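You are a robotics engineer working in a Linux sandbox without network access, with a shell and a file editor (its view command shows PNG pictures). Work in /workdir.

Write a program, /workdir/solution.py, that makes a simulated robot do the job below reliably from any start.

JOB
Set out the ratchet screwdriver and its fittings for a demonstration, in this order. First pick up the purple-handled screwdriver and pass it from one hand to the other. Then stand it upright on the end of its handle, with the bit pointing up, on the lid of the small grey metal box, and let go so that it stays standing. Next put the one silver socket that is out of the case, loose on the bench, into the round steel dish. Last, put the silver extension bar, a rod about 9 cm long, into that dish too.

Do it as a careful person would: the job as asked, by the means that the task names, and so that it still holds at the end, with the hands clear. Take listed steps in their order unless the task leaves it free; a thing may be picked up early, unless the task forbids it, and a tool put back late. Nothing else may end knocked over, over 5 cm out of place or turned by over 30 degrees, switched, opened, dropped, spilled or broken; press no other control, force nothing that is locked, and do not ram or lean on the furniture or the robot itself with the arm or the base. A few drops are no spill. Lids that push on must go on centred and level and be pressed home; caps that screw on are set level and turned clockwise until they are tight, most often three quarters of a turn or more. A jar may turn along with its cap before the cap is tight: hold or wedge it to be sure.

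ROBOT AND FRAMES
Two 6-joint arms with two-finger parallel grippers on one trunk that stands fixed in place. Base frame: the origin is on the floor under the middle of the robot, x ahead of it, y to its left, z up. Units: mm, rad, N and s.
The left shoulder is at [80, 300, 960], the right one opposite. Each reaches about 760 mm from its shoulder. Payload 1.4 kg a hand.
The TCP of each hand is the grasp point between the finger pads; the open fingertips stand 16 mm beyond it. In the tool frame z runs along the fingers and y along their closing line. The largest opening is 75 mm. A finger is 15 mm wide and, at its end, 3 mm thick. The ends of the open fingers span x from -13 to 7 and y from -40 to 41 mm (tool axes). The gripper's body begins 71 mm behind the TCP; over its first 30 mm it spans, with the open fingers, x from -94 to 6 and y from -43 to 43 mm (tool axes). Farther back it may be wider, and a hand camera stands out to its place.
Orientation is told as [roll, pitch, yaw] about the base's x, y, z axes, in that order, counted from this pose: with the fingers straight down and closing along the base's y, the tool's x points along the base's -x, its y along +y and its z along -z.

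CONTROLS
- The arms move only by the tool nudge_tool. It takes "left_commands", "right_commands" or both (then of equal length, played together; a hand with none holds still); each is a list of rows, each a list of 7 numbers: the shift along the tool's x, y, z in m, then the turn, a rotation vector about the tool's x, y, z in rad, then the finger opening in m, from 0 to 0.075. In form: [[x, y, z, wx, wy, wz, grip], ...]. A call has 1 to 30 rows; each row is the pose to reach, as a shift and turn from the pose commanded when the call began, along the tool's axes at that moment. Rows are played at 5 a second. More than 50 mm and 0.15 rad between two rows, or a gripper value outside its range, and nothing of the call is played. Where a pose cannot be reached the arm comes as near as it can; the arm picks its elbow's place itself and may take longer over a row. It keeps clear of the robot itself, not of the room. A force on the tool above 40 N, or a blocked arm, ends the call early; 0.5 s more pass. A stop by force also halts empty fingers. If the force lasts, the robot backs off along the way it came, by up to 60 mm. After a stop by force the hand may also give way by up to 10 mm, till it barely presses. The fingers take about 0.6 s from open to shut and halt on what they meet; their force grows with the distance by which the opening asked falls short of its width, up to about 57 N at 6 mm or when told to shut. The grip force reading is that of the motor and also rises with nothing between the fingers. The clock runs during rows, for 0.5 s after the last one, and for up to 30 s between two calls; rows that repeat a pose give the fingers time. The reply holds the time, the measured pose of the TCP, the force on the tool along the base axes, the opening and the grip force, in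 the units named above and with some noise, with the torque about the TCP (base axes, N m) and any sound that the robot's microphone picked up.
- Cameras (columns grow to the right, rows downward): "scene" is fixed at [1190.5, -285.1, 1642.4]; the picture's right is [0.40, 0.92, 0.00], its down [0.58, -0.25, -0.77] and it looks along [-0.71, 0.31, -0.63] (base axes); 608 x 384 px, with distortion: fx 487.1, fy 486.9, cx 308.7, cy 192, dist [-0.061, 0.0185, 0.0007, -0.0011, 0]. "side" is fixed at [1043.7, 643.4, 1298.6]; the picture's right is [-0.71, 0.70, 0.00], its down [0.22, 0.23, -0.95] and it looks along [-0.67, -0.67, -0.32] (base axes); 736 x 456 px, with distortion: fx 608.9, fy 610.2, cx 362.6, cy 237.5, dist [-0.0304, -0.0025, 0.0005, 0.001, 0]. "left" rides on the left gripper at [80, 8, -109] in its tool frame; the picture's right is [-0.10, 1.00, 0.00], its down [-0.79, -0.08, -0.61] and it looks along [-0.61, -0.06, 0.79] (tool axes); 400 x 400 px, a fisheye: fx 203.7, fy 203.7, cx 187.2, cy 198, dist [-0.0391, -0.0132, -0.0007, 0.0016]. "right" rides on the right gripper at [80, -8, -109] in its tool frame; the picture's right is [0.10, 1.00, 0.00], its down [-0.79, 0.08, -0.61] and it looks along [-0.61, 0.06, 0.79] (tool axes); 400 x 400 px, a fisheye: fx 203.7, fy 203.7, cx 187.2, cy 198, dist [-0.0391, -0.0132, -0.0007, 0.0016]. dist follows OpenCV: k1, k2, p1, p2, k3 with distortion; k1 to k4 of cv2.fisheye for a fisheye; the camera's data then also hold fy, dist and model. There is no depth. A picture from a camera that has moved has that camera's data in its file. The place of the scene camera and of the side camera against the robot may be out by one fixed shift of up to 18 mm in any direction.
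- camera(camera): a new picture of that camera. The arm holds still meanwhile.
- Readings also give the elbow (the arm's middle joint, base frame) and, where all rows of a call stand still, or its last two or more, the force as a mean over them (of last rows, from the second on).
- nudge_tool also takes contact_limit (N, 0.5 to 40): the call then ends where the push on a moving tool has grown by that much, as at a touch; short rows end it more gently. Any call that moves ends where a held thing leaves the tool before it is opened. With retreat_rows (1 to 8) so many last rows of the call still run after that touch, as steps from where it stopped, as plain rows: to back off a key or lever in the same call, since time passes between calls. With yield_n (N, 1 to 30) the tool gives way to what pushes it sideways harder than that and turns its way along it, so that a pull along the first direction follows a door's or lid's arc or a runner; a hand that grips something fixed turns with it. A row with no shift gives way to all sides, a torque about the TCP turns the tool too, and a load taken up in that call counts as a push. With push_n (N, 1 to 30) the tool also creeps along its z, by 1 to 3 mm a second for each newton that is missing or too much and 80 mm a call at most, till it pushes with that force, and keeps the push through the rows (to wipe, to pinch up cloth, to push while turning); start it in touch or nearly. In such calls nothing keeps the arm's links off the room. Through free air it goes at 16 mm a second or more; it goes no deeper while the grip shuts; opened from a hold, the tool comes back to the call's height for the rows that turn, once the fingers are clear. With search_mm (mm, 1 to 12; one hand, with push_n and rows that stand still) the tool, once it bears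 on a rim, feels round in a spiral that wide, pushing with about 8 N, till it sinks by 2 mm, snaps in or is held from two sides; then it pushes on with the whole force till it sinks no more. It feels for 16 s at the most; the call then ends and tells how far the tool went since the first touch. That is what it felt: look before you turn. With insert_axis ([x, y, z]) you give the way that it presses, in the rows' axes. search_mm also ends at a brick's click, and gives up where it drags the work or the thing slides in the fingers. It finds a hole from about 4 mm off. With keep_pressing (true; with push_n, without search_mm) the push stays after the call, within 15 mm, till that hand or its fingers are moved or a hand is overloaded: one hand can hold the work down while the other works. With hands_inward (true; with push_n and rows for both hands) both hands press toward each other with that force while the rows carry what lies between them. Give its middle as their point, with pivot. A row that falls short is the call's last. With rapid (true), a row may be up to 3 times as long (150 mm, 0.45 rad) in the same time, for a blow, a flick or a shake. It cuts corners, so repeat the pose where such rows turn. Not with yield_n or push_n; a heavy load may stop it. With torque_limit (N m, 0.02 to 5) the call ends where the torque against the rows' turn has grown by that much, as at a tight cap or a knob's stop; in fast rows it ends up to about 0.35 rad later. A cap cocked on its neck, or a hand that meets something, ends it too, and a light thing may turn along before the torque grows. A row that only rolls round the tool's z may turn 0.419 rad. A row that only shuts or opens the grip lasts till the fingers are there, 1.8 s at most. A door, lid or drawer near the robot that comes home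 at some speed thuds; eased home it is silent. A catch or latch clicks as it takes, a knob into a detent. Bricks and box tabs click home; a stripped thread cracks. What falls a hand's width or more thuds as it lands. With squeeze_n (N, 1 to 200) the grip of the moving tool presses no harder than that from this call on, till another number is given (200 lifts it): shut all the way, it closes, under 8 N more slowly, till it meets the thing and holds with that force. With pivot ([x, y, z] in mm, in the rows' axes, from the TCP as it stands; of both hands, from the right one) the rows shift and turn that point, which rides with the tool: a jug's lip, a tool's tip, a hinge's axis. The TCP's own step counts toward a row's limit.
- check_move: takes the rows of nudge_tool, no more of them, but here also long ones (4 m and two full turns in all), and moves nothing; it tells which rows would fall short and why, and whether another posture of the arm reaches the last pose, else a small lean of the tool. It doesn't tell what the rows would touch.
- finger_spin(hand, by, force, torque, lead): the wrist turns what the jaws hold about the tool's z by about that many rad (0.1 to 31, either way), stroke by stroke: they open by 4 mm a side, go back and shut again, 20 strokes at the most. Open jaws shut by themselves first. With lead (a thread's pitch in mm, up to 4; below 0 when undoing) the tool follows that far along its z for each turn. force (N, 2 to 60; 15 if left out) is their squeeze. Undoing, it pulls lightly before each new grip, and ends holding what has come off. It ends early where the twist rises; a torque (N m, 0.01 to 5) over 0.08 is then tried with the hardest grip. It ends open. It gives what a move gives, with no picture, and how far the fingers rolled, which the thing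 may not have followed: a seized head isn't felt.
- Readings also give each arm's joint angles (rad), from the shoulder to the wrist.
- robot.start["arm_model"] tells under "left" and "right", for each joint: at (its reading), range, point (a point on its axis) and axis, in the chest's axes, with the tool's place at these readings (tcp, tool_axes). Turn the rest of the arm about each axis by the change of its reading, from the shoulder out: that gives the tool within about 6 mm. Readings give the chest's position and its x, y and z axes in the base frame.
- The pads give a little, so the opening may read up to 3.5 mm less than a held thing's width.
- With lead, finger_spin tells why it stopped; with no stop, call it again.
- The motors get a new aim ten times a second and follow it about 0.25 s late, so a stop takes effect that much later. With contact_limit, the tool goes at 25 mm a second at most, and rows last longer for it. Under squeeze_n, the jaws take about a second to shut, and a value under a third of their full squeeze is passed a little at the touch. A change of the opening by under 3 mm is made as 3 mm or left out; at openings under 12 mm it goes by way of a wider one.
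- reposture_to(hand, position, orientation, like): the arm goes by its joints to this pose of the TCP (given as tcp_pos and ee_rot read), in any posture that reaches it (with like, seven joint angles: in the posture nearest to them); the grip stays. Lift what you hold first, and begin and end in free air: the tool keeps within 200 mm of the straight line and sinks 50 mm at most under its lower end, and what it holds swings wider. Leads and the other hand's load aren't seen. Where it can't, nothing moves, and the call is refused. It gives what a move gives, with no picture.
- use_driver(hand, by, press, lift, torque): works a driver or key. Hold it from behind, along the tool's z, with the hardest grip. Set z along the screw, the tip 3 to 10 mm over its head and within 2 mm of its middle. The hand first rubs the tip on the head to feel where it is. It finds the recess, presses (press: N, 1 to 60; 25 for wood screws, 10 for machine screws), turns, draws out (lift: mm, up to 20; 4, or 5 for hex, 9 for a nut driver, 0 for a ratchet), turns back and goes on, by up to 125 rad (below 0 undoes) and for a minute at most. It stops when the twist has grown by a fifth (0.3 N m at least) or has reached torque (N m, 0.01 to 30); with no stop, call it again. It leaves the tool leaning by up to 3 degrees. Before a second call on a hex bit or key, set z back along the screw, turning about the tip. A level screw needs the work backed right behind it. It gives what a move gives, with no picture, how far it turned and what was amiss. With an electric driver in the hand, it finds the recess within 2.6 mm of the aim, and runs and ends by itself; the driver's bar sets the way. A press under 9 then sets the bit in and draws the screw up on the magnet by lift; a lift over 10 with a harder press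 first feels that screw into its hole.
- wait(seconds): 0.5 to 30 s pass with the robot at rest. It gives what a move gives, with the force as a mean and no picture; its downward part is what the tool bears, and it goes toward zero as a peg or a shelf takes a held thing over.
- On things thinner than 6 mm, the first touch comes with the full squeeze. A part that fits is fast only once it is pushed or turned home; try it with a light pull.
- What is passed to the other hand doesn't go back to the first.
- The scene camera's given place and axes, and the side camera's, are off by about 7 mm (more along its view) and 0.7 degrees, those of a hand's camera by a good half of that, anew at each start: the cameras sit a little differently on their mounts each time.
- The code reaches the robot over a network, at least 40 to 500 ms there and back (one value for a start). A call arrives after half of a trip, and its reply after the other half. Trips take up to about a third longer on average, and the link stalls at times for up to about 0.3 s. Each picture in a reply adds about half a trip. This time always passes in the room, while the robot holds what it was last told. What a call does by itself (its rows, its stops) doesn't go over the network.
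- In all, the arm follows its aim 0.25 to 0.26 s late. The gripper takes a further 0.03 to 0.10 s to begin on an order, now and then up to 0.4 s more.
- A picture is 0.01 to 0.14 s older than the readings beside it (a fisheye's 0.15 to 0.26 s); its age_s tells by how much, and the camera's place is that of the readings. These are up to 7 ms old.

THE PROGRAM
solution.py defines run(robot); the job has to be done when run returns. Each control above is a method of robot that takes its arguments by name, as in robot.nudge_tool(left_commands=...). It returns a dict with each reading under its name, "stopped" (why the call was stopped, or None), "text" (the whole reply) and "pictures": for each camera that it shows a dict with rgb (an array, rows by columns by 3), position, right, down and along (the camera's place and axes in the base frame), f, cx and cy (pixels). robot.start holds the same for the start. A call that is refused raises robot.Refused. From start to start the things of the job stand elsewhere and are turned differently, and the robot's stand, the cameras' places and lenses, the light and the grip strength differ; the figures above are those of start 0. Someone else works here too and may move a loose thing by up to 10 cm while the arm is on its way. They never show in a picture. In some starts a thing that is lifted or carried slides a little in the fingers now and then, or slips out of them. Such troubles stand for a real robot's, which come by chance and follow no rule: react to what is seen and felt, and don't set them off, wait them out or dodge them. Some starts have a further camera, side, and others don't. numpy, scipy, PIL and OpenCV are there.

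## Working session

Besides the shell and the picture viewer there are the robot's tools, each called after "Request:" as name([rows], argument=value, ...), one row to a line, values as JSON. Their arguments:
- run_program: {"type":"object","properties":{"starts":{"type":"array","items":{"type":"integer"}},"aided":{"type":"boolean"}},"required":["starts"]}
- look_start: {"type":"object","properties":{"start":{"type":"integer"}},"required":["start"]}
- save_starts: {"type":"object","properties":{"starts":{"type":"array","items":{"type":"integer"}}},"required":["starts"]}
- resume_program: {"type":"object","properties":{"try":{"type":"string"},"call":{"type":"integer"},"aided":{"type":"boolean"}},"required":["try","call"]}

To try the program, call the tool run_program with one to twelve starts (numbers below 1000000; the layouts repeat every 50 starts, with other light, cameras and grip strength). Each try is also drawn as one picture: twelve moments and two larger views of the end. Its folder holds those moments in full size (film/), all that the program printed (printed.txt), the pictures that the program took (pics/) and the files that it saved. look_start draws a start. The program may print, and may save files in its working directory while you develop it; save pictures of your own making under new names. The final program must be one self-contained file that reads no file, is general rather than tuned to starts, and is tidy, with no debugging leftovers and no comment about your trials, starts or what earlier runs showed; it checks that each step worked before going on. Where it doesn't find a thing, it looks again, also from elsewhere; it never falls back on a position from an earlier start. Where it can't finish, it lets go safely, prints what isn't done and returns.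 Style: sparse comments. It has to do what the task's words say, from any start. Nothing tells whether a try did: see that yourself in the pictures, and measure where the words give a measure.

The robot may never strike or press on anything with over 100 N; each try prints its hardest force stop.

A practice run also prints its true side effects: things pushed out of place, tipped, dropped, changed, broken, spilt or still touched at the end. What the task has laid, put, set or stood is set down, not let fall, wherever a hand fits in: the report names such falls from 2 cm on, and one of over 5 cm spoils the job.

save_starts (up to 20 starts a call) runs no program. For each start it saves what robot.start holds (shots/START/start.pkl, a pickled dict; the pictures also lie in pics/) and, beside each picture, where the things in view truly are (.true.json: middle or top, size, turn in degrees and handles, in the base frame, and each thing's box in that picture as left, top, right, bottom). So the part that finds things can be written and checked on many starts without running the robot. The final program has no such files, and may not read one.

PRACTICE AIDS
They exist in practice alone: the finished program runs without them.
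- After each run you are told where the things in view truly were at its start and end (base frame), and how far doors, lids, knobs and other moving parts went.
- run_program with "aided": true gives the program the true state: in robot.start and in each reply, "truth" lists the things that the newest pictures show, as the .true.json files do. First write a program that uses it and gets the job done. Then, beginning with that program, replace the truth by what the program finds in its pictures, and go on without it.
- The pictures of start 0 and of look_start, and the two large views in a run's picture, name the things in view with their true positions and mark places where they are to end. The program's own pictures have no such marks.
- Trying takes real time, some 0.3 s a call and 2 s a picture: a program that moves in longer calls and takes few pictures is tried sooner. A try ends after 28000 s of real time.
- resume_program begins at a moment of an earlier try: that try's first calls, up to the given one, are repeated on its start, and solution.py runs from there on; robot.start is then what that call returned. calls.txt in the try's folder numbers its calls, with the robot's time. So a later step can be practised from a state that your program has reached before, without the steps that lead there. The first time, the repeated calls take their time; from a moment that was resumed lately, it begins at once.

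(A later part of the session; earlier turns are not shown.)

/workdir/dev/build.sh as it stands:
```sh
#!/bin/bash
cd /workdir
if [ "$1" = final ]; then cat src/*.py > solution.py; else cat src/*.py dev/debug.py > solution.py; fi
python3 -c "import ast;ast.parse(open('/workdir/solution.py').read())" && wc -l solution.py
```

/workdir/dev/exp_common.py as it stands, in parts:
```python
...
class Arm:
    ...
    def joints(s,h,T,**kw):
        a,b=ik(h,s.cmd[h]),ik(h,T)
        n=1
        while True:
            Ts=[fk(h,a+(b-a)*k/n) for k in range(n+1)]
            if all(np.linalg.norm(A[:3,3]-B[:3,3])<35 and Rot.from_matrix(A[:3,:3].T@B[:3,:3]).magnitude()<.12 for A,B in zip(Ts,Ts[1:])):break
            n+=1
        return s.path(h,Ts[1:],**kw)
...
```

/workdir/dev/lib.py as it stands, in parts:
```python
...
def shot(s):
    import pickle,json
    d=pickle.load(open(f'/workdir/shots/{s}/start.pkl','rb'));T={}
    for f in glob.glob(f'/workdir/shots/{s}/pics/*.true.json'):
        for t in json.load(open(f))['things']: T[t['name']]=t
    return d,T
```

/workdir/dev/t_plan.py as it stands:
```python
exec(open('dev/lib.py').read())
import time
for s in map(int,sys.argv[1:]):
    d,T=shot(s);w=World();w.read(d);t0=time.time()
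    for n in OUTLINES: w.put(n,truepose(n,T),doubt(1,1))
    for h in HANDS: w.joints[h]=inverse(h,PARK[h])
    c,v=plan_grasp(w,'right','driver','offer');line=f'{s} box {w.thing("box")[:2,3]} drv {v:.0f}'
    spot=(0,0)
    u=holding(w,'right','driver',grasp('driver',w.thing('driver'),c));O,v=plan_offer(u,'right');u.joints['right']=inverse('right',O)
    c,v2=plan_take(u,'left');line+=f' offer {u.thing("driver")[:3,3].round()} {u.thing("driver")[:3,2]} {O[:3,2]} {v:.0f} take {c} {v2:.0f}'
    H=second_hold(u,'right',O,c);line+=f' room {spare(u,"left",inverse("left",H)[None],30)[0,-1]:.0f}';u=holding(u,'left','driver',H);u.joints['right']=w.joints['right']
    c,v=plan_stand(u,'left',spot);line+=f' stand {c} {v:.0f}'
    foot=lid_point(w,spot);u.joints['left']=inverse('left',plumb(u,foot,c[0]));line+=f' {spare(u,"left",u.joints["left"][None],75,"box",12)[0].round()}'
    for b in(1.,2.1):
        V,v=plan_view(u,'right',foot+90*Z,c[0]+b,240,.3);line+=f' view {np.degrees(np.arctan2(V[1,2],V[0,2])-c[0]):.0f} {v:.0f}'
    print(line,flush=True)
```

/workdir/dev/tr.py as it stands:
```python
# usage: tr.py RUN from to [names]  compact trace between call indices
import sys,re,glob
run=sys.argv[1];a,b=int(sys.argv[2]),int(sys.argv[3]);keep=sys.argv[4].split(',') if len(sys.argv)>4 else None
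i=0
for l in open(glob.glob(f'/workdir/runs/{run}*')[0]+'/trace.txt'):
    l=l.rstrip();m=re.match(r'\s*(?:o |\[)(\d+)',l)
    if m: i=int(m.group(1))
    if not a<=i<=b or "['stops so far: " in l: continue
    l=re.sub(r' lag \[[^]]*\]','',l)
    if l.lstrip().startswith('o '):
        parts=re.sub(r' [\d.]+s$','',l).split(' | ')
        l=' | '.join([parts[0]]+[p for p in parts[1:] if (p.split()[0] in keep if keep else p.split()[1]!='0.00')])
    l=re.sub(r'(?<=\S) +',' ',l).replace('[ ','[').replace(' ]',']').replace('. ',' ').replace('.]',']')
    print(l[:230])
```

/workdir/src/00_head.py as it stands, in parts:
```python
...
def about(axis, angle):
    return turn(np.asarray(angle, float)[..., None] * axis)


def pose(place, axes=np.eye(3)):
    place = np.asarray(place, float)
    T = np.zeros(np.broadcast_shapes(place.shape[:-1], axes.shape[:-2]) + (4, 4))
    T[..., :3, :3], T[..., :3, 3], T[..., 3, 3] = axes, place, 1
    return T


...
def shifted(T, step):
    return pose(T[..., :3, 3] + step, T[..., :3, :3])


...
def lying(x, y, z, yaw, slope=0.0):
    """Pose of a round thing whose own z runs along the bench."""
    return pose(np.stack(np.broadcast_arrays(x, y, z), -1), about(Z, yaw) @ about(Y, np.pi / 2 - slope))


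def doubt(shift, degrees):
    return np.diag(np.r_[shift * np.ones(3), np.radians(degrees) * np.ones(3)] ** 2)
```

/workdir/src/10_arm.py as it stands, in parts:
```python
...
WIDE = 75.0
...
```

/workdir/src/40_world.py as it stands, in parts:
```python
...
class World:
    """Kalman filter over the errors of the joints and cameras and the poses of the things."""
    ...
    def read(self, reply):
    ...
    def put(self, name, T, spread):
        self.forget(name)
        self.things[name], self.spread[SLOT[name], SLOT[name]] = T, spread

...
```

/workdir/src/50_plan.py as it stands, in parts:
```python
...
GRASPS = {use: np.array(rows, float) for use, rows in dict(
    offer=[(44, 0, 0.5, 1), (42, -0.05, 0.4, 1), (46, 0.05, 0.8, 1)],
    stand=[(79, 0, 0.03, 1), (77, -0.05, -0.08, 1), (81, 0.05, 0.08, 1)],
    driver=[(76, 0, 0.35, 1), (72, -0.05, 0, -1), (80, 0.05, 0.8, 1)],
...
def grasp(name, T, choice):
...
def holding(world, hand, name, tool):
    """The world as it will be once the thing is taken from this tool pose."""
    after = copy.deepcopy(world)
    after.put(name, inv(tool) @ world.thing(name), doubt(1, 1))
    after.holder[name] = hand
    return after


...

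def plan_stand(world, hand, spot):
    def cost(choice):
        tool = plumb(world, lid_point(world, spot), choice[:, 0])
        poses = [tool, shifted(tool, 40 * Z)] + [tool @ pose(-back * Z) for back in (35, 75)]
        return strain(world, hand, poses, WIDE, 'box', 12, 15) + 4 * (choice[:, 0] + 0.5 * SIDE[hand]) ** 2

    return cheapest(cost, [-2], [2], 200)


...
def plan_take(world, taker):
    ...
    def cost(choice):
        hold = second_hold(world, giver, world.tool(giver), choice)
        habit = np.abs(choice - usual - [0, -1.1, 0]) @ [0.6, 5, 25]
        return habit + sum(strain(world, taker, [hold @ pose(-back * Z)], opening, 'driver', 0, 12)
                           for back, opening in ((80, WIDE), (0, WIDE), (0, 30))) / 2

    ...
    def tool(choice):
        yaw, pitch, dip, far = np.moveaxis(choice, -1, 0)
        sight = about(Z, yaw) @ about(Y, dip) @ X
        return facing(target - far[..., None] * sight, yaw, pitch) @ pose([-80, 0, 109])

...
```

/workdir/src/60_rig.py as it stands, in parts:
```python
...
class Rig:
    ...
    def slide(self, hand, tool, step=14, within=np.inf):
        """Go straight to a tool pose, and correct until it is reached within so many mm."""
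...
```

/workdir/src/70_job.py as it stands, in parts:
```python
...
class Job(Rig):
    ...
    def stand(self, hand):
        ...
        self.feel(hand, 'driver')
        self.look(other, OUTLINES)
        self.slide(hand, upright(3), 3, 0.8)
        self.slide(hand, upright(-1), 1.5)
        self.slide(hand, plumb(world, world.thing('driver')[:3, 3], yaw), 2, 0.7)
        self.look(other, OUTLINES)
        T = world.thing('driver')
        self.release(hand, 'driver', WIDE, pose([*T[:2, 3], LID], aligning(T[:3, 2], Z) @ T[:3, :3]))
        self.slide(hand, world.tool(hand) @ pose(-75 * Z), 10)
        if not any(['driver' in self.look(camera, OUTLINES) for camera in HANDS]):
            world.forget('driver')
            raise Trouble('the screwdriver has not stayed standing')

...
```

```bash
cd /workdir; python3 - <<'E'
p='/workdir/src/50_plan.py';s=open(p).read()
s=s.replace("(0, WIDE), (0, 30))) / 2","(0, WIDE), (0, 42))) / 2")
s=s.replace("""        poses = [tool, shifted(tool, 40 * Z)] + [tool @ pose(-back * Z) for back in (35, 75)]
""","""        poses = [tool, shifted(tool, 40 * Z), withdrawn(tool)]
""").replace("""def plan_stand(""","""def withdrawn(tool):
    return shifted(tool @ pose(-50 * Z), 35 * Z)


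def plan_stand(""")
open(p,'w').write(s)
p='/workdir/src/70_job.py';s=open(p).read()
s=s.replace("self.slide(hand, world.tool(hand) @ pose(-75 * Z), 10)","self.slide(hand, withdrawn(world.tool(hand)), 8)")
open(p,'w').write(s)
E
python3 - <<'E'
exec(open('/workdir/dev/lib.py').read())
d,T=shot(4);print([j['range'] for j in d['arm_model']['left']['joints']] if 'joints' in d['arm_model']['left'] else d['arm_model']['left'])
w=World();w.read(d);del w.joints['right']
D=lying(400,0,915,0);w.put('driver',D,doubt(1,1))
for lean in (.03,-.08):
  u=holding(w,'left','driver',grasp('driver',D,np.array([79,0,lean,1])))
  for x in(350,380,410,430,480,530,580):
    line=f'{x} '
    for y in range(-100,351,50):
        u.put('box',pose([x,y,900],about(Z,1.57)),doubt(1,1));c,v=plan_stand(u,'left',(0,0));line+=' %5.2f'%c[0]+('*' if v>=100 else ' ')
    print(line)
E
```

```text
{'at': [-0.00157, 0.13753, 0.0, 2.06368, 0.93375, 1.56504, -0.00419], 'range': [[-2.58309, 3.01942], [-1.53589, 2.05949], [0.0, 0.0], [0.03491, 3.05433], [-1.53589, 1.53589], [0.03491, 3.10669], [-2.05949, 2.05949]], 'point': [[60.0, 300.0, -40.9], [80.0, 300.0, 0.0], [80.0, 300.0, 0.0], [116.2, 300.1, 261.5], [349.5, 300.4, 165.5], [389.5, 300.5, 91.8], [350.2, 300.2, 56.2]], 'axis': [[0.0, 0.0, -1.0], [-0.0015, 1.0, 0.0], [0.0, 0.0, 0.0], [-0.0015, 1.0, 0.0], [-0.0015, 1.0, 0.0], [1.0, 0.0015, 0.0066], [-0.0066, 0.0057, 1.0]], 'slides': [False, False, False, False, False, False, False], 'tcp': [307.1, 299.6, -75.1], 'tool_axes': [[-1.0, 0.0027, -0.0066], [0.0027, 1.0, -0.0056], [0.0066, -0.0057, -1.0]]}
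350  -0.50  -0.45  -0.17   0.07   0.20* -1.26* -1.06* -0.86*  0.68*  0.86*
380  -0.50  -0.50  -0.23   0.01   0.22   0.36* -1.11* -0.94* -0.77* -0.62*
410  -0.50  -0.50  -0.32  -0.06   0.17  -1.19  -1.07  -0.94* -0.80* -0.66*
430  -0.50  -0.50  -0.41  -0.12  -1.11  -1.09  -1.04  -0.92  -0.79  -0.65 
480  -0.50  -0.50  -0.50  -0.45  -0.80  -0.82  -0.79  -0.72  -0.62  -0.50 
530  -0.50  -0.50  -0.50  -0.50  -0.50  -0.50  -0.50  -0.50  -0.50  -0.50 
580  -0.50  -0.50  -0.50  -0.50  -0.50  -0.50  -0.50  -0.50  -0.50  -0.50 
350  -0.50  -0.50  -0.38  -0.07   0.15  -1.24  -1.09* -0.95* -0.76* -0.60*
380  -0.50  -0.50  -0.47  -0.17   0.11  -1.20  -1.06  -0.92  -0.76* -0.60 
410  -0.50  -0.50  -0.50  -0.28  -0.01  -1.06  -1.02  -0.90  -0.76  -0.61 
430  -0.50  -0.50  -0.50  -0.39  -0.89  -0.93  -0.91  -0.83  -0.71  -0.57 
480  -0.50  -0.50  -0.50  -0.50  -0.50  -0.56  -0.57  -0.51  -0.50  -0.50 
530  -0.50  -0.50  -0.50  -0.50  -0.50  -0.50  -0.50  -0.50  -0.50  -0.50 
580  -0.50  -0.50  -0.50  -0.50  -0.50  -0.50  -0.50  -0.50  -0.50  -0.50 
```

```bash
cd /workdir; python3 - <<'E'
p='/workdir/src/50_plan.py';s=open(p).read()
s=s.replace("offer=[(44, 0, 0.5, 1), (42, -0.05, 0.4, 1), (46, 0.05, 0.8, 1)]","offer=[(39, 0, 0.5, 1), (37, -0.05, 0.4, 1), (41, 0.05, 0.8, 1)]")
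s=s.replace("stand=[(79, 0, 0.03, 1), (77, -0.05, -0.08, 1), (81, 0.05, 0.08, 1)]","stand=[(78, 0, -0.06, 1), (76, -0.05, -0.1, 1), (79, 0.05, 0.04, 1)]")
s=s.replace("[0.6, 5, 25]","[0.6, 5, 50]")
open(p,'w').write(s)
E
OMP_NUM_THREADS=1 python3 dev/t_plan.py 1 25; dev/build.sh
```

```text
1 box [430. 200.] drv 1 offer [440.  -4. 965.] [0.99 0.03 0.11] [ 0.5   0.75 -0.43] 1 take [78.01 -1.1  -0.06] 3 room 14 stand [-0.94] 2 [ 14.  16.  10.  78. 222. 156. 451.] view 63 2 view 120 0
25 box [480.   0.] drv 1 offer [ 439. -112.  966.] [0.93 0.01 0.37] [ 0.61  0.74 -0.26] 6 take [77.99 -1.1  -0.06] 3 room 14 stand [-0.5] 1 [ 59.  16.  10. 188. 223. 210. 243.] view 58 2 view 114 1
1468 solution.py
```

Request:
run_program(starts=[25,15,1], aided=true)

```text
start 25: the program ran to its end; ended at 241 s after 153 calls; force stops 0; side effects: none; picture: runs/011_start25/film.png
truly, at the start (base frame, mm): ratchet screwdriver middle [452.0, -500.0, 916.0], turned -90.0 degrees; box cover plate middle [480.0, 0.0, 941.0], turned -90.0 degrees; thirteen millimetre socket middle [368.0, -223.0, 912.0], turned -69.0 degrees; steel parts dish middle [762.0, -18.0, 921.0], turned 89.0 degrees; extension bar middle [624.0, -219.0, 906.0], turned -90.0 degrees; ratchet collar middle [513.0, -500.0, 917.0], turned to -0.0 degrees (shut -24.0, open 24.0); magnetic bit holder middle [560.0, -500.0, 919.0], turned to -0.0 degrees (shut 0.0, open 360.0); front cover screw middle [452.0, 48.0, 941.0], turned -90.0 degrees; cross-head bit middle [606.0, -500.0, 920.0], turned -90.0 degrees; die-cast box middle [480.0, 0.0, 920.0], turned -90.0 degrees; back cover screw middle [508.0, -48.0, 941.0], turned -90.0 degrees
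truly, at the end (base frame, mm): ratchet screwdriver middle [481.0, -3.0, 997.0], turned 6.0 degrees; box cover plate middle [480.0, 0.0, 941.0], turned -90.0 degrees; thirteen millimetre socket middle [742.0, -57.0, 926.0], turned -43.0 degrees; steel parts dish middle [762.0, -18.0, 921.0], turned 89.0 degrees; extension bar middle [751.0, -25.0, 920.0], turned 93.0 degrees; magnetic bit holder middle [481.0, -3.0, 1105.0], turned to -0.0 degrees (shut 0.0, open 360.0); ratchet collar middle [481.0, -3.0, 1057.0], turned to 0.0 degrees (shut -24.0, open 24.0); back cover screw middle [508.0, -48.0, 941.0], turned -90.0 degrees; cross-head bit middle [481.0, -3.0, 1151.0], turned 6.0 degrees; front cover screw middle [452.0, 48.0, 941.0], turned -90.0 degrees; die-cast box middle [480.0, 0.0, 920.0], turned -90.0 degrees
truly, parts that move: ratchet collar turns from -24 (shut) to 24 (open) degrees: -0 at the start, -0 to -0 on the way, 0 at the end; magnetic bit holder turns from 0 (shut) to 360 (open) degrees: -0 at the start, -0 to -0 on the way, -0 at the end; clear bit cover turns from 0 (shut) to 200 (open) degrees: 200 at the start, 200 to 200 on the way, 200 at the end; purple case lid turns from 0 (shut) to 191 (open) degrees: 190.6 at the start, 190.6 to 190.6 on the way, 190.6 at the end
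Trouble: the dish is not where it was.
calls 154 t 241.2

start 15: the program ran to its end; ended at 112 s after 72 calls; force stops 0; side effects: none; picture: runs/011_start15/film.png
truly, at the start (base frame, mm): ratchet screwdriver middle [402.0, -300.0, 916.0], turned -90.0 degrees; box cover plate middle [430.0, 200.0, 941.0], turned -90.0 degrees; thirteen millimetre socket middle [487.0, -94.0, 912.0], turned -36.0 degrees; steel parts dish middle [645.0, 115.0, 921.0], turned -162.0 degrees; extension bar middle [574.0, -19.0, 906.0], turned -90.0 degrees; die-cast box middle [430.0, 200.0, 920.0], turned -90.0 degrees; ratchet collar middle [463.0, -300.0, 917.0], turned to -0.0 degrees (shut -24.0, open 24.0); magnetic bit holder middle [510.0, -300.0, 919.0], turned to -0.0 degrees (shut 0.0, open 360.0); cross-head bit middle [556.0, -300.0, 920.0], turned -90.0 degrees
truly, at the end (base frame, mm): ratchet screwdriver middle [402.0, -300.0, 916.0], turned -90.0 degrees; box cover plate middle [430.0, 200.0, 941.0], turned -90.0 degrees; thirteen millimetre socket middle [487.0, -94.0, 912.0], turned -36.0 degrees; steel parts dish middle [645.0, 115.0, 921.0], turned -162.0 degrees; extension bar middle [574.0, -19.0, 906.0], turned -90.0 degrees; ratchet collar middle [463.0, -300.0, 917.0], turned to -0.0 degrees (shut -24.0, open 24.0); magnetic bit holder middle [510.0, -300.0, 919.0], turned to -0.0 degrees (shut 0.0, open 360.0); cross-head bit middle [556.0, -300.0, 920.0], turned -90.0 degrees; die-cast box middle [430.0, 200.0, 920.0], turned -90.0 degrees; back cover screw middle [458.0, 152.0, 941.0], turned -90.0 degrees; socket adaptor middle [774.0, -133.0, 925.0], turned -90.0 degrees; clear bit cover middle [801.0, -179.0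, 919.0], turned to 200.0 degrees (shut 0.0, open 200.0); hex bit middle [774.0, -111.0, 925.0], turned -90.0 degrees; hex bit middle [774.0, -100.0, 925.0], turned -90.0 degrees; hex bit middle [774.0, -89.0, 925.0], turned -90.0 degrees; hex bit middle [774.0, -78.0, 925.0], turned -90.0 degrees
truly, parts that move: ratchet collar turns from -24 (shut) to 24 (open) degrees: -0 at the start, -0 to -0 on the way, -0 at the end; magnetic bit holder turns from 0 (shut) to 360 (open) degrees: -0 at the start, -0 to -0 on the way, -0 at the end; clear bit cover turns from 0 (shut) to 200 (open) degrees: 200 at the start, 200 to 200 on the way, 200 at the end
Trouble: the driver is not where it was.
Trouble: the driver has been moved.
Trouble: the driver is not where it was.
Trouble: the driver is not where it was.
Trouble: the driver is not where it was.
Not done: it fails again and again.
calls 73 t 111.1

start 1: the program ran to its end; ended at 267 s after 156 calls; force stops 0; side effects: none; picture: runs/011_start1/film.png
truly, at the start (base frame, mm): ratchet screwdriver middle [402.0, -300.0, 916.0], turned -90.0 degrees; box cover plate middle [430.0, 200.0, 941.0], turned -90.0 degrees; thirteen millimetre socket middle [466.0, 23.0, 912.0], turned 0.0 degrees; steel parts dish middle [584.0, 273.0, 921.0], turned -171.0 degrees; extension bar middle [574.0, -19.0, 906.0], turned -90.0 degrees; front cover screw middle [402.0, 248.0, 941.0], turned -90.0 degrees; die-cast box middle [430.0, 200.0, 920.0], turned -90.0 degrees; back cover screw middle [458.0, 152.0, 941.0], turned -90.0 degrees; ratchet collar middle [463.0, -300.0, 917.0], turned to -0.0 degrees (shut -24.0, open 24.0); magnetic bit holder middle [510.0, -300.0, 919.0], turned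 to -0.0 degrees (shut 0.0, open 360.0); cross-head bit middle [556.0, -300.0, 920.0], turned -90.0 degrees
truly, at the end (base frame, mm): ratchet screwdriver middle [431.0, 194.0, 997.0], turned -21.0 degrees; box cover plate middle [430.0, 200.0, 941.0], turned -90.0 degrees; thirteen millimetre socket middle [573.0, 233.0, 926.0], turned -54.0 degrees; steel parts dish middle [584.0, 273.0, 921.0], turned -171.0 degrees; extension bar middle [575.0, 262.0, 920.0], turned -119.0 degrees; magnetic bit holder middle [431.0, 194.0, 1105.0], turned to 0.0 degrees (shut 0.0, open 360.0); ratchet collar middle [431.0, 194.0, 1057.0], turned to 0.0 degrees (shut -24.0, open 24.0); cross-head bit middle [431.0, 194.0, 1151.0], turned -21.0 degrees; front cover screw middle [402.0, 248.0, 941.0], turned -90.0 degrees; die-cast box middle [430.0, 200.0, 920.0], turned -90.0 degrees; back cover screw middle [458.0, 152.0, 941.0], turned -90.0 degrees
truly, parts that move: ratchet collar turns from -24 (shut) to 24 (open) degrees: -0 at the start, -0 to -0 on the way, 0 at the end; magnetic bit holder turns from 0 (shut) to 360 (open) degrees: -0 at the start, -0 to -0 on the way, 0 at the end; clear bit cover turns from 0 (shut) to 200 (open) degrees: 200 at the start, 200 to 200 on the way, 200 at the end; purple case lid turns from 0 (shut) to 191 (open) degrees: 190.6 at the start, 190.6 to 190.6 on the way, 190.6 at the end

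calls 157 t 266.9
```

```bash
cd /workdir; python3 dev/tr.py 011_start25 10 78 driver; python3 dev/tr.py 011_start1 10 85 driver | grep -v 'slide\|travel'; python3 dev/tr.py 011_start15 8 35 driver | grep -v 'slide\|travel'
```

```text
   o 11 right | driver 0.49 [-10.5 -3.5 -0.1]
    slide right x2 to [418 -504 961] err [0.3 -1.8 -1.6] [-0.2 -0.1 0] w 75.0 F [0 1 1]
    slide right x1 to [422 -504 945] err [-1.4 -1 1.5] [-0 0.2 -0.2] w 75.0 F [-0 -0 2]
   o 15 right | driver 0.39 [-10.2 -3.5 -0.1]
    slide right x2 to [426 -504 928] err [0.6 0.3 -0.9] [0 -0.2 0.2] w 75.0 F [-0 -1 1]
   o 18 right | driver 0.36 [-9 -3.6 -0.1]
    slide right x2 to [428 -504 919] err [-0.3 -0 1.2] [-0.3 0.3 -0.1] w 75.0 F [-0 -2 4]
   [20 t35] seize right driver
     clasp right 0 -> 32.1
    slide right x2 to [418 -503 980] err [-2.4 -0.1 -1.5] [0.1 0.7 0.1] w 32.1 F [2 -0 -2]
   o 24 right | driver 0.35 [-10.2 -3.4 -0.4]
 [24 t40] hand_over right
   clasp left 75 -> 75.0
  * plan_offer [477.04 -118.81 984.65] 5.7
   travel right x1 to [477 -119 985] err [3 -2.1 2.6] [-0.2 -0 -0.7] w 32.1 F [3 0 -3]
   slide right x1 to [477 -119 985] err [0.1 -0.4 0.8] [-0 -0.2 -0.1] w 32.1 F [4 1 -2]
  o 28 right | driver 0.38 [-6.1 -0.7 1.7]
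  * plan_take [78.03 -1.1 -0.06] 3.1
   travel left x1 to [505 -53 1030] err [-0.5 2.1 4.9] [0.1 -0.7 0.4] w 75.0 F [-3 1 -0]
  o 30 left | driver 0.44 [-1.1 -3.2 2.1]
  * plan_take [78.04 -1.07 -0.06] 3.1
   slide left x2 to [516 -89 1011] err [0.4 -1.1 -0.1] [-0.1 0 -0.3] w 75.0 F [-7 4 -2]
  o 33 left | driver 0.40 [1.5 -6.6 1.7]
  * plan_take [78.03 -1 -0.06] 4.0
   slide left x2 to [523 -128 992] err [0.9 0.3 -0.3] [-0.1 0 0.3] w 75.0 F [-0 1 1]
  o 36 left | driver 0.44 [3.4 -6.6 1.2]
   slide left x4 to [524 -128 992] err [-1.2 0.6 -2.5] [0.4 0.6 -0.2] w 75.0 F [-0 -0 0]
  [40 t68] seize left driver
    clasp left 0 -> 30.9
   clasp right 46 -> 46.2
   slide right x1 to [438 -188 1003] err [3.2 4.8 14.2] [0.6 -2.5 0.7] w 46.2 F [4 0 -0]
   clasp right 75 -> 75.0
   slide left x2 to [519 -128 1002] err [1 0.1 -0.5] [0.2 -0.5 0.1] w 30.9 F [1 -0 -2]
  o 47 left | driver 0.37 [6.1 -4.3 3.2]
 [47 t77] stand left
   travel right x1 to [330 -330 1090] err [-1.2 1.4 -2.5] [0.9 0.5 0.3] w 75.0 F [0 0 -0]
  o 49 scene
  o 50 side
  * plan_spot 0 0
  * plan_stand [-0.5] 0.9
   travel left x1 to [486 -10 1065] err [-0.3 3.8 -4] [-0.3 1.2 -0.4] w 30.9 F [4 -2 -1]
   slide left x2 to [486 -10 1055] err [-0.6 -0.2 -2.4] [0.4 -0.1 0.2] w 30.9 F [-1 1 -0]
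  o 54 left | driver 0.38 [6.6 -8.4 1] tilt[-1 1.1] true[-1.5 1.8] z980.5
  * plan_view [387.66 -80.14 1087.25] 2.1
   travel right x1 to [388 -80 1087] err [-0.4 -0.9 4.1] [-0.3 -0.5 -0.5] w 75.0 F [1 0 2]
  o 56 right | driver 0.76 [4.1 -9.2 1.9] tilt[-1.8 1.8] true[-1.5 1.9] z980.5
   slide left x4 to [485 -12 1041] err [0.3 -0.2 -1.2] [0.2 0.2 0.1] w 30.9 F [-2 1 -4]
  * plan_view [475.26 -114.51 1101.23] 0.7
   travel right x1 to [475 -115 1101] err [-2.5 2.1 3.6] [-0.3 -0.7 -0.3] w 75.0 F [-6 1 -4]
  o 62 right | driver 0.41 [4.3 -9.3 0] tilt[0.2 -0.2] true[0.7 0] z962.5
   slide left x3 to [485 -12 1031] err [0.2 0.6 -1] [-0.1 -0.1 0.1] w 30.9 F [-0 0 0]
  * plan_view [437 -94.26 1106.14] 0.0
   travel right x1 to [437 -94 1106] err [2.6 -1.4 -4.8] [0.1 1 0.2] w 75.0 F [4 -0 2]
  o 67 right | driver 0.50 [2.9 -9.5 0.1] tilt[0.1 0.1] true[0 0.4] z952.5
   slide left x1 to [485 -12 1025] err [0.1 0.2 -0.6] [0.4 0.3 0.1] w 30.9 F [0 0 -0]
  o 69 left | driver 0.00 [3.1 -9.3 0.7] tilt[0.3 -0.3] true[0.4 0.4] z946.5
  o 70 right | driver 0.48 [2.5 -9.1 1.2] tilt[0.7 -0.6] true[0.4 0.4] z946.5
   slide left x1 to [485 -12 1024] err [0 0.7 -0.3] [0.1 0.1 0.2] w 30.9 F [1 -0 0]
   slide left x1 to [485 -12 1020] err [0.8 0.2 1.6] [-0.4 -0.4 0.3] w 30.9 F [-1 0 1]
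   slide left x2 to [486 -12 1021] err [0.3 0.4 -0.1] [-0.1 -0.1 0.1] w 30.9 F [-2 1 -1]
  o 75 right | driver 0.50 [3.2 -8.5 -0] tilt[-0.1 0.1] true[-0.4 0.7] z943.5
  [75 t123] release left driver
    clasp left 75 -> 74.5
   slide left x1 to [443 11 1062] err [5.5 -1.5 7.7] [-0.9 -1.2 -0.2] w 74.5 F [4 -2 -0]
  o 78 left | driver 0.42 [3.6 -9.6 0.6] tilt[0.5 -0.8] true[0 0] z943.5
   o 11 right | driver 0.41 [-0.9 -1.8 -0.2]
   o 14 right | driver 0.35 [0.6 -1.6 -0.2]
   o 16 right | driver 0.00 [0.4 -1.4 -0.3]
Trouble: the driver is not where it was.
[16 t26] recover
  clasp left 75 -> 74.9
  clasp right 75 -> 74.9
[20 t34] set_driver
 [20 t34] fetch right offer
  [20 t34] find driver
   o 21 scene
   o 22 side | driver 0.64 [-0.6 -2.1 -0.2]
  * plan_grasp [38.99 0 0.5 1] 0.5
  [22 t34] pick right driver offer
    clasp right 75 -> 74.9
   * plan_grasp [38.99 0 0.5 1] 0.5
   o 25 right | driver 0.41 [1.4 -2.7 -0.1]
   o 28 right | driver 0.34 [1.8 -2.4 -0.1]
   o 30 right | driver 0.35 [60.9 -2.6 0.1]
Trouble: the driver has been moved.
[30 t47] recover
  clasp left 75 -> 74.9
  clasp right 75 -> 74.9
[34 t55] set_driver
 [34 t55] fetch right offer
  [34 t55] find driver
   o 35 scene
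   o 36 side | driver 0.64 [0.7 -2.7 -0.2]
  * plan_grasp [38.99 0 0.5 1] 0.5
  [36 t55] pick right driver offer
    clasp right 75 -> 74.9
   * plan_grasp [38.99 0 0.5 1] 0.5
   o 39 right | driver 0.42 [1.7 -2.8 -0.1]
   o 42 right | driver 0.35 [2.3 -2.6 -0.1]
   o 44 right | driver 0.00 [2 -2.4 -0.1]
Trouble: the driver is not where it was.
[44 t68] recover
  clasp left 75 -> 74.9
  clasp right 75 -> 74.9
[48 t76] set_driver
 [48 t76] fetch right offer
  [48 t76] find driver
   o 49 scene
   o 50 side | driver 0.63 [0.7 -2.6 -0.2]
  * plan_grasp [38.98 0 0.5 1] 0.5
  [50 t76] pick right driver offer
    clasp right 75 -> 74.9
   * plan_grasp [38.98 0 0.5 1] 0.5
   o 53 right | driver 0.42 [2.1 -3.1 -0.1]
   o 56 right | driver 0.34 [2.8 -3.1 -0]
   o 58 right | driver 0.00 [2.5 -2.9 -0.1]
Trouble: the driver is not where it was.
[58 t90] recover
  clasp left 75 -> 74.9
  clasp right 75 -> 74.9
[62 t98] set_driver
 [62 t98] fetch right offer
  [62 t98] find driver
   o 63 scene
   o 64 side | driver 0.63 [1.4 -3 -0.2]
  * plan_grasp [38.99 0 0.5 1] 0.5
  [64 t98] pick right driver offer
    clasp right 75 -> 74.9
   * plan_grasp [38.99 0 0.5 1] 0.5
   o 67 right | driver 0.43 [2.4 -3.2 -0.1]
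   o 70 right | driver 0.35 [2.6 -2.8 -0.1]
   o 72 right | driver 0.00 [2.3 -2.5 -0.1]
Trouble: the driver is not where it was.
Not done: it fails again and again.
   o 8 side | driver 0.62 [-6.5 -1.6 -0.2]
  * plan_grasp [39.02 0 0.5 1] 0.5
  [8 t11] pick right driver offer
    clasp right 75 -> 74.9
   * plan_grasp [39.02 0 0.5 1] 0.5
   o 11 right | driver 0.41 [-0.9 -1.8 -0.2]
   o 14 right | driver 0.35 [0.6 -1.6 -0.2]
   o 16 right | driver 0.00 [0.4 -1.4 -0.3]
Trouble: the driver is not where it was.
[16 t26] recover
  clasp left 75 -> 74.9
  clasp right 75 -> 74.9
[20 t34] set_driver
 [20 t34] fetch right offer
  [20 t34] find driver
   o 21 scene
   o 22 side | driver 0.64 [-0.6 -2.1 -0.2]
  * plan_grasp [38.99 0 0.5 1] 0.5
  [22 t34] pick right driver offer
    clasp right 75 -> 74.9
   * plan_grasp [38.99 0 0.5 1] 0.5
   o 25 right | driver 0.41 [1.4 -2.7 -0.1]
   o 28 right | driver 0.34 [1.8 -2.4 -0.1]
   o 30 right | driver 0.35 [60.9 -2.6 0.1]
Trouble: the driver has been moved.
[30 t47] recover
  clasp left 75 -> 74.9
  clasp right 75 -> 74.9
[34 t55] set_driver
 [34 t55] fetch right offer
  [34 t55] find driver
   o 35 scene
```

```bash
cd /workdir; ls; wc -l src/*; cat src/00_head.py src/10_arm.py src/20_shapes.py
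```

```text
dev
pics
runs
shots
solution.py
src
start0
   84 src/00_head.py
   71 src/10_arm.py
  123 src/20_shapes.py
  208 src/30_view.py
  182 src/40_world.py
  320 src/50_plan.py
   98 src/60_rig.py
  276 src/70_job.py
 1362 total
"""Pass the screwdriver between the hands, stand it on the box, and put the socket and the bar in the dish."""
import copy

import cv2
import numpy as np
from scipy.spatial.distance import cdist
from scipy.spatial.transform import Rotation

X, Y, Z = np.eye(3)
inv = np.linalg.inv
BENCH, LID, DISH_FLOOR, DISH_RIM = 900.0, 943.0, 913.0, 942.0
HANDS = ('left', 'right')
OTHER, SIDE = dict(left='right', right='left'), dict(left=1, right=-1)


class Trouble(Exception):
    pass


# ---------------------------------------------------------------- geometry

def turn(vector):
    vector = np.asarray(vector, float)
    return Rotation.from_rotvec(vector.reshape(-1, 3)).as_matrix().reshape(vector.shape + (3,))


def about(axis, angle):
    return turn(np.asarray(angle, float)[..., None] * axis)


def pose(place, axes=np.eye(3)):
    place = np.asarray(place, float)
    T = np.zeros(np.broadcast_shapes(place.shape[:-1], axes.shape[:-2]) + (4, 4))
    T[..., :3, :3], T[..., :3, 3], T[..., 3, 3] = axes, place, 1
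    return T


def apply(T, points):
    return points @ np.swapaxes(T[..., :3, :3], -1, -2) + T[..., None, :3, 3]


def shifted(T, step):
    return pose(T[..., :3, 3] + step, T[..., :3, :3])


def twisted(T, twist):
    return pose(T[..., :3, 3] + twist[..., :3], turn(twist[..., 3:]) @ T[..., :3, :3])


def twist_to(A, B):
    return np.r_[B[:3, 3] - A[:3, 3], Rotation.from_matrix(B[:3, :3] @ A[:3, :3].T).as_rotvec()]


def unit(v):
    return v / np.maximum(np.linalg.norm(v, axis=-1, keepdims=True), 1e-9)


def skew(v):
    return np.cross(np.eye(3), v)


def aligning(a, b):
    axis = np.cross(a, b)
    return turn(unit(axis) * np.arctan2(np.linalg.norm(axis), a @ b))


def squared(axis, toward):
    """Axes with z along axis and x as near to toward as can be."""
    y = unit(np.cross(axis, toward))
    return np.stack([np.cross(y, axis), y, axis], -1)


def grid(*ranges):
    return [g.ravel().astype(float) for g in np.meshgrid(*ranges, indexing='ij')]


def lying(x, y, z, yaw, slope=0.0):
    """Pose of a round thing whose own z runs along the bench."""
    return pose(np.stack(np.broadcast_arrays(x, y, z), -1), about(Z, yaw) @ about(Y, np.pi / 2 - slope))


def doubt(shift, degrees):
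    return np.diag(np.r_[shift * np.ones(3), np.radians(degrees) * np.ones(3)] ** 2)

# ---------------------------------------------------------------- arms

BASES = dict(left=np.array([60, 300, 960.0]), right=np.array([60, -300, 960.0]))
UPPER, FORE, WRIST, STRAIGHT = 264.0, 252.3, 73.8, 0.24
TCP = np.array([44, 0, 166.5])
LOWEST = np.array([-2.0, -1.2, STRAIGHT + 0.25, -1.48, -1.46, -1.98])
HIGHEST = np.array([2.0, 1.9, 2.6, 1.48, 1.46, 1.98])
WIDE = 75.0


def links(hand, q):
    """Frames of the upper arm, the forearm, the wrist and the tool."""
    yaw, shoulder, elbow, pitch, swing, roll = np.moveaxis(q, -1, 0)
    base = about(Z, yaw)
    upper = pose(BASES[hand] + 20 * base[..., 0], base @ about(Y, shoulder))
    fore = upper @ pose(UPPER * Z, about(Y, elbow - STRAIGHT))
    wrist = fore @ pose(FORE * Z, about(Y, pitch + STRAIGHT))
    return upper, fore, wrist, wrist @ pose(WRIST * Z, about(X, swing) @ about(Z, roll)) @ pose(TCP)


def forward(hand, q):
    return links(hand, q)[3]


def inverse(hand, T):
    """Joint angles for a tool pose; beyond reach the elbow comes out past straight."""
    x, y, z = np.moveaxis(T[..., :3, 3] - T[..., :3, :3] @ TCP - BASES[hand], -1, 0)
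    yaw = np.arctan2(y, x)
    M = about(Z, -yaw) @ T[..., :3, :3]
    dip = np.arctan2(M[..., 0, 2], M[..., 2, 2]) % (2 * np.pi)
    out, up = np.hypot(x, y) - 20 - WRIST * np.sin(dip), z - WRIST * np.cos(dip)
    cos = (out ** 2 + up ** 2 - UPPER ** 2 - FORE ** 2) / (2 * UPPER * FORE)
    bend = np.arccos(np.clip(cos, -1, 1)) - np.maximum(cos - 1, 0)
    shoulder = np.arctan2(out, up) - np.arctan2(FORE * np.sin(bend), UPPER + FORE * np.cos(bend))
    return np.stack([yaw, shoulder, bend + STRAIGHT, dip - shoulder - bend - STRAIGHT,
                     -np.arcsin(np.clip(M[..., 1, 2], -1, 1)), np.arctan2(M[..., 1, 0], M[..., 1, 1])], -1)


def bearing(hand, point):
    return np.arctan2(point[1] - BASES[hand][1], point[0] - BASES[hand][0])


def facing(place, yaw, pitch, roll=0.0):
    """Tool pose with the fingers raised by pitch from straight down, toward the bearing yaw."""
    return pose(place, about(Z, yaw) @ about(Y, np.pi - np.asarray(pitch)) @ about(Z, roll))


def finger_balls(side, opening):
    z = np.array([14.5, 10, 5, -1, -8, -16, -25, -35, -46, -58])
    r = np.interp(-z, [-15, 11, 26, 58], [1.5, 3.5, 6.5, 12])
    back = np.interp(-z, [-16, -9, 24, 40, 58], [-7, -13, -35, -48, -92])
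    return np.vstack([np.c_[7 - r + share * (back - 7 + 2 * r), side * (opening / 2 + r), z, r] for share in (0, 0.5, 1)])


def arm_parts(opening):
    """The arm as convex groups of balls (x, y, z, radius), each with the link that carries it."""
    parts = [(3, finger_balls(-1, opening)), (3, finger_balls(1, opening)),
             (3, [(x, y, -76, 14) for x in (-8, -44, -82) for y in (-30, 0, 30)]),
             (3, [(-44, 0, z, 31) for z in (-105, -135, -165)] + [(-80, 0, -100, 16)]),
             (3, [(x, 0, -120, 8) for x in (0, 25, 55)] + [(87, y, -116, 16) for y in (-8, 8)]),
             (2, [(0, 0, 0, 40), (0, 0, 37, 40), (-60, 0, WRIST, 46)]),
             (1, [(-55 * (1 - t), 0, FORE * t, 38) for t in np.linspace(0.2, 0.9, 6)]),
             (0, [(0, 0, UPPER * t, 38) for t in np.linspace(0.1, 0.85, 5)] + [(0, 0, UPPER, 48)])]
    return [(link, np.array(balls, float)) for link, balls in parts]


def arm_balls(hand, q, opening):
    frames = links(hand, q)
    return [(apply(frames[link], balls[:, :3]), balls[:, 3]) for link, balls in arm_parts(opening)]


# ---------------------------------------------------------------- shapes

BOX = np.array([60, 40, (LID - BENCH) / 2])
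# Round things as cylinders along their own z: from, to, radius.
SECTIONS = dict(driver=[(0, 8, 13), (8, 121.5, 17), (121.5, 220, 5)], socket=[(-12.5, 12.5, 9)],
                bar=[(-44.5, 0, 6), (0, 44.5, 4.6)], dish=[(0, DISH_RIM - BENCH, 76)])
HANDLE = [(9, 14.8), (15, 15.7), (25, 16.4), (38, 16.7), (55, 16.2), (70, 14.7), (85, 13.6), (95, 14.4), (103, 16.5)]
FINGER = np.array([(7.7, 22.9, -53.4), (7.4, 18.6, -40.4), (7.2, 12.9, -26.4), (6.9, 7, -11.4), (6.6, 4.9, 1.6),
                   (6.4, 2.7, 15), (6.3, 0.6, 16.5), (3.6, 0, 16.6), (-4.9, 0, 16.2), (-11.4, 0, 9.2),
                   (-19.7, 0, -0.9), (-26.1, 0, -11.1), (-34.2, 0, -24.2), (-44.7, 0, -39.4)])


def skin(name):
    """Points on a thing's surface, in convex groups."""
    if name == 'box':
        return [np.stack(grid((-1, 1), (-1, 1), (0, 2)), 1) * BOX]
    groups = []
    for low, high, radius in SECTIONS[name]:
        angle, height = grid(np.arange(8) * np.pi / 4, np.linspace(low, high, 2 + int((high - low) / 30)))
        groups.append(np.c_[radius * np.cos(angle), radius * np.sin(angle), height])
    return groups


def distance(name, T, points):
    x, y, z = np.moveaxis((points - T[:3, 3]) @ T[:3, :3], -1, 0)

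    def outside(*excess):
        return np.sqrt(sum(np.maximum(e, 0) ** 2 for e in excess)) + np.minimum(np.max(excess, 0), 0)

    if name == 'box':
        return outside(np.abs(x) - BOX[0], np.abs(y) - BOX[1], z - 2 * BOX[2])
    rho = np.hypot(x, y)
    if name == 'dish':
        floor, rim = DISH_FLOOR - BENCH, DISH_RIM - BENCH - 1
        up = np.clip(z, 0, rim)
        return np.minimum(np.hypot(rho - np.interp(up, [floor, rim], [66, 74]), z - up) - 2, outside(rho - 66, z - floor))
    return np.min([outside(rho - r, np.maximum(low - z, z - high)) for low, high, r in SECTIONS[name]], 0)


# An outline is rows of: point, tangent, direction into the thing, colour expected there.
ANY, METAL, PURPLE, DARK = range(4)


def edge_rows(points, tangent, inward, colour):
    return np.hstack(np.broadcast_arrays(points, tangent, inward) + (np.full((len(points), 1), colour),))


def flanks(eye, profile, colour, step):
    """Both sides of the silhouette of a turned part, given as (height, radius) pairs."""
    heights, radii = np.array(profile, float).T
    s = np.arange(heights[0], heights[-1] + 0.01, step)
    r = np.interp(s, heights, radii)
    slope = np.gradient(r, s)
    cos = (r + slope * (eye[2] - s)) / np.hypot(*eye[:2])
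    s, r, slope, cos = (v[np.abs(cos) < 0.9] for v in (s, r, slope, cos))
    rows = []
    for side in (-1, 1):
        angle = np.arctan2(eye[1], eye[0]) + side * np.arccos(cos)
        out = np.c_[np.cos(angle), np.sin(angle), 0 * s]
        rows.append(edge_rows(out * r[:, None] + s[:, None] * Z, out * slope[:, None] + Z, -out, colour))
    return np.vstack(rows)


def ring(eye, height, radius, colour, count, arc=np.pi, far=False, inward=None):
    angle = np.arctan2(eye[1], eye[0]) + np.pi * far + arc * np.linspace(-1, 1, count, endpoint=arc < np.pi)
    out = np.c_[np.cos(angle), np.sin(angle), 0 * angle]
    return edge_rows(out * radius + height * Z, np.cross(Z, out), -out if inward is None else inward, colour)


def rod_end(eye, height, radius, count):
    side = np.sign(height)
    return ring(eye, height, radius, METAL, count, 1.1, side * (eye[2] - height) > 0, -side * Z)


def driver_outline(eye):
    return np.vstack([
        flanks(eye, HANDLE, PURPLE, 3), flanks(eye, [(111, 17), (119, 17)], ANY, 4),
        flanks(eye, [(130, 3.7), (178, 3.7)], ANY, 4), flanks(eye, [(184, 5), (205, 5)], ANY, 3),
        ring(eye, 7.5, 14.5, PURPLE, 13, 1.0, inward=Z), ring(eye, 107.3, 16.8, PURPLE, 13, 1.0, inward=-Z)])


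def socket_outline(eye):
    rows = [flanks(eye, [(-10, 8.8), (10, 8.8)], METAL, 2), rod_end(eye, -11.8, 8.8, 11), rod_end(eye, 11.8, 8.8, 11)]
    if abs(unit(eye)[2]) > 0.35:
        rows.append(ring(eye, 12.5 * np.sign(eye[2]), 6.9, ANY, 14))
    return np.vstack(rows)


def bar_outline(eye):
    return np.vstack([flanks(eye, [(-40, 5.6), (-4, 5.6)], METAL, 3), flanks(eye, [(3, 4.2), (39, 4.0)], METAL, 3),
                      rod_end(eye, -42.6, 5.6, 8), rod_end(eye, 42.6, 4.0, 8)])


def dish_outline(eye):
    return np.vstack([ring(eye, 41.8, 74.3, METAL, 64), ring(eye, 14.5, 62.3, ANY, 14, 0.9, True)])


def box_outline(eye):
    middle, rows = BOX[2] * Z, []
    for along, u, v in ((0, 1, 2), (1, 0, 2), (2, 0, 1)):
        for su, sv in ((-1, -1), (-1, 1), (1, -1), (1, 1)):
            faces = sum(s * (eye - middle)[k] > BOX[k] for k, s in ((u, su), (v, sv)))
            if faces == 1 or (faces == 2 and along < 2):
                out = su * np.eye(3)[u] + sv * np.eye(3)[v]
                run = np.arange(7 - BOX[along], BOX[along] - 6, 5)[:, None] * np.eye(3)[along]
                corner = middle + out * (BOX - (0.6 if along == 2 else 0))
                rows.append(edge_rows(corner + run, np.eye(3)[along], -out, METAL if faces == 1 else ANY))
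    return np.vstack(rows)


def fingers_outline(eye):
    rows = []
    for side in (-1, 1):
        corners = (FINGER + WIDE / 2 * Y) * [1, side, 1]
        for a, b in zip(corners, corners[1:]):
            points = a + np.array([[1], [3], [5]]) / 6 * (b - a)
            rows.append(edge_rows(points, unit(b - a), [0, side * 42, -15] - (a + b) / 2, DARK))
    return np.vstack(rows)


OUTLINES = dict(box=box_outline, dish=dish_outline, driver=driver_outline, bar=bar_outline, socket=socket_outline)
```

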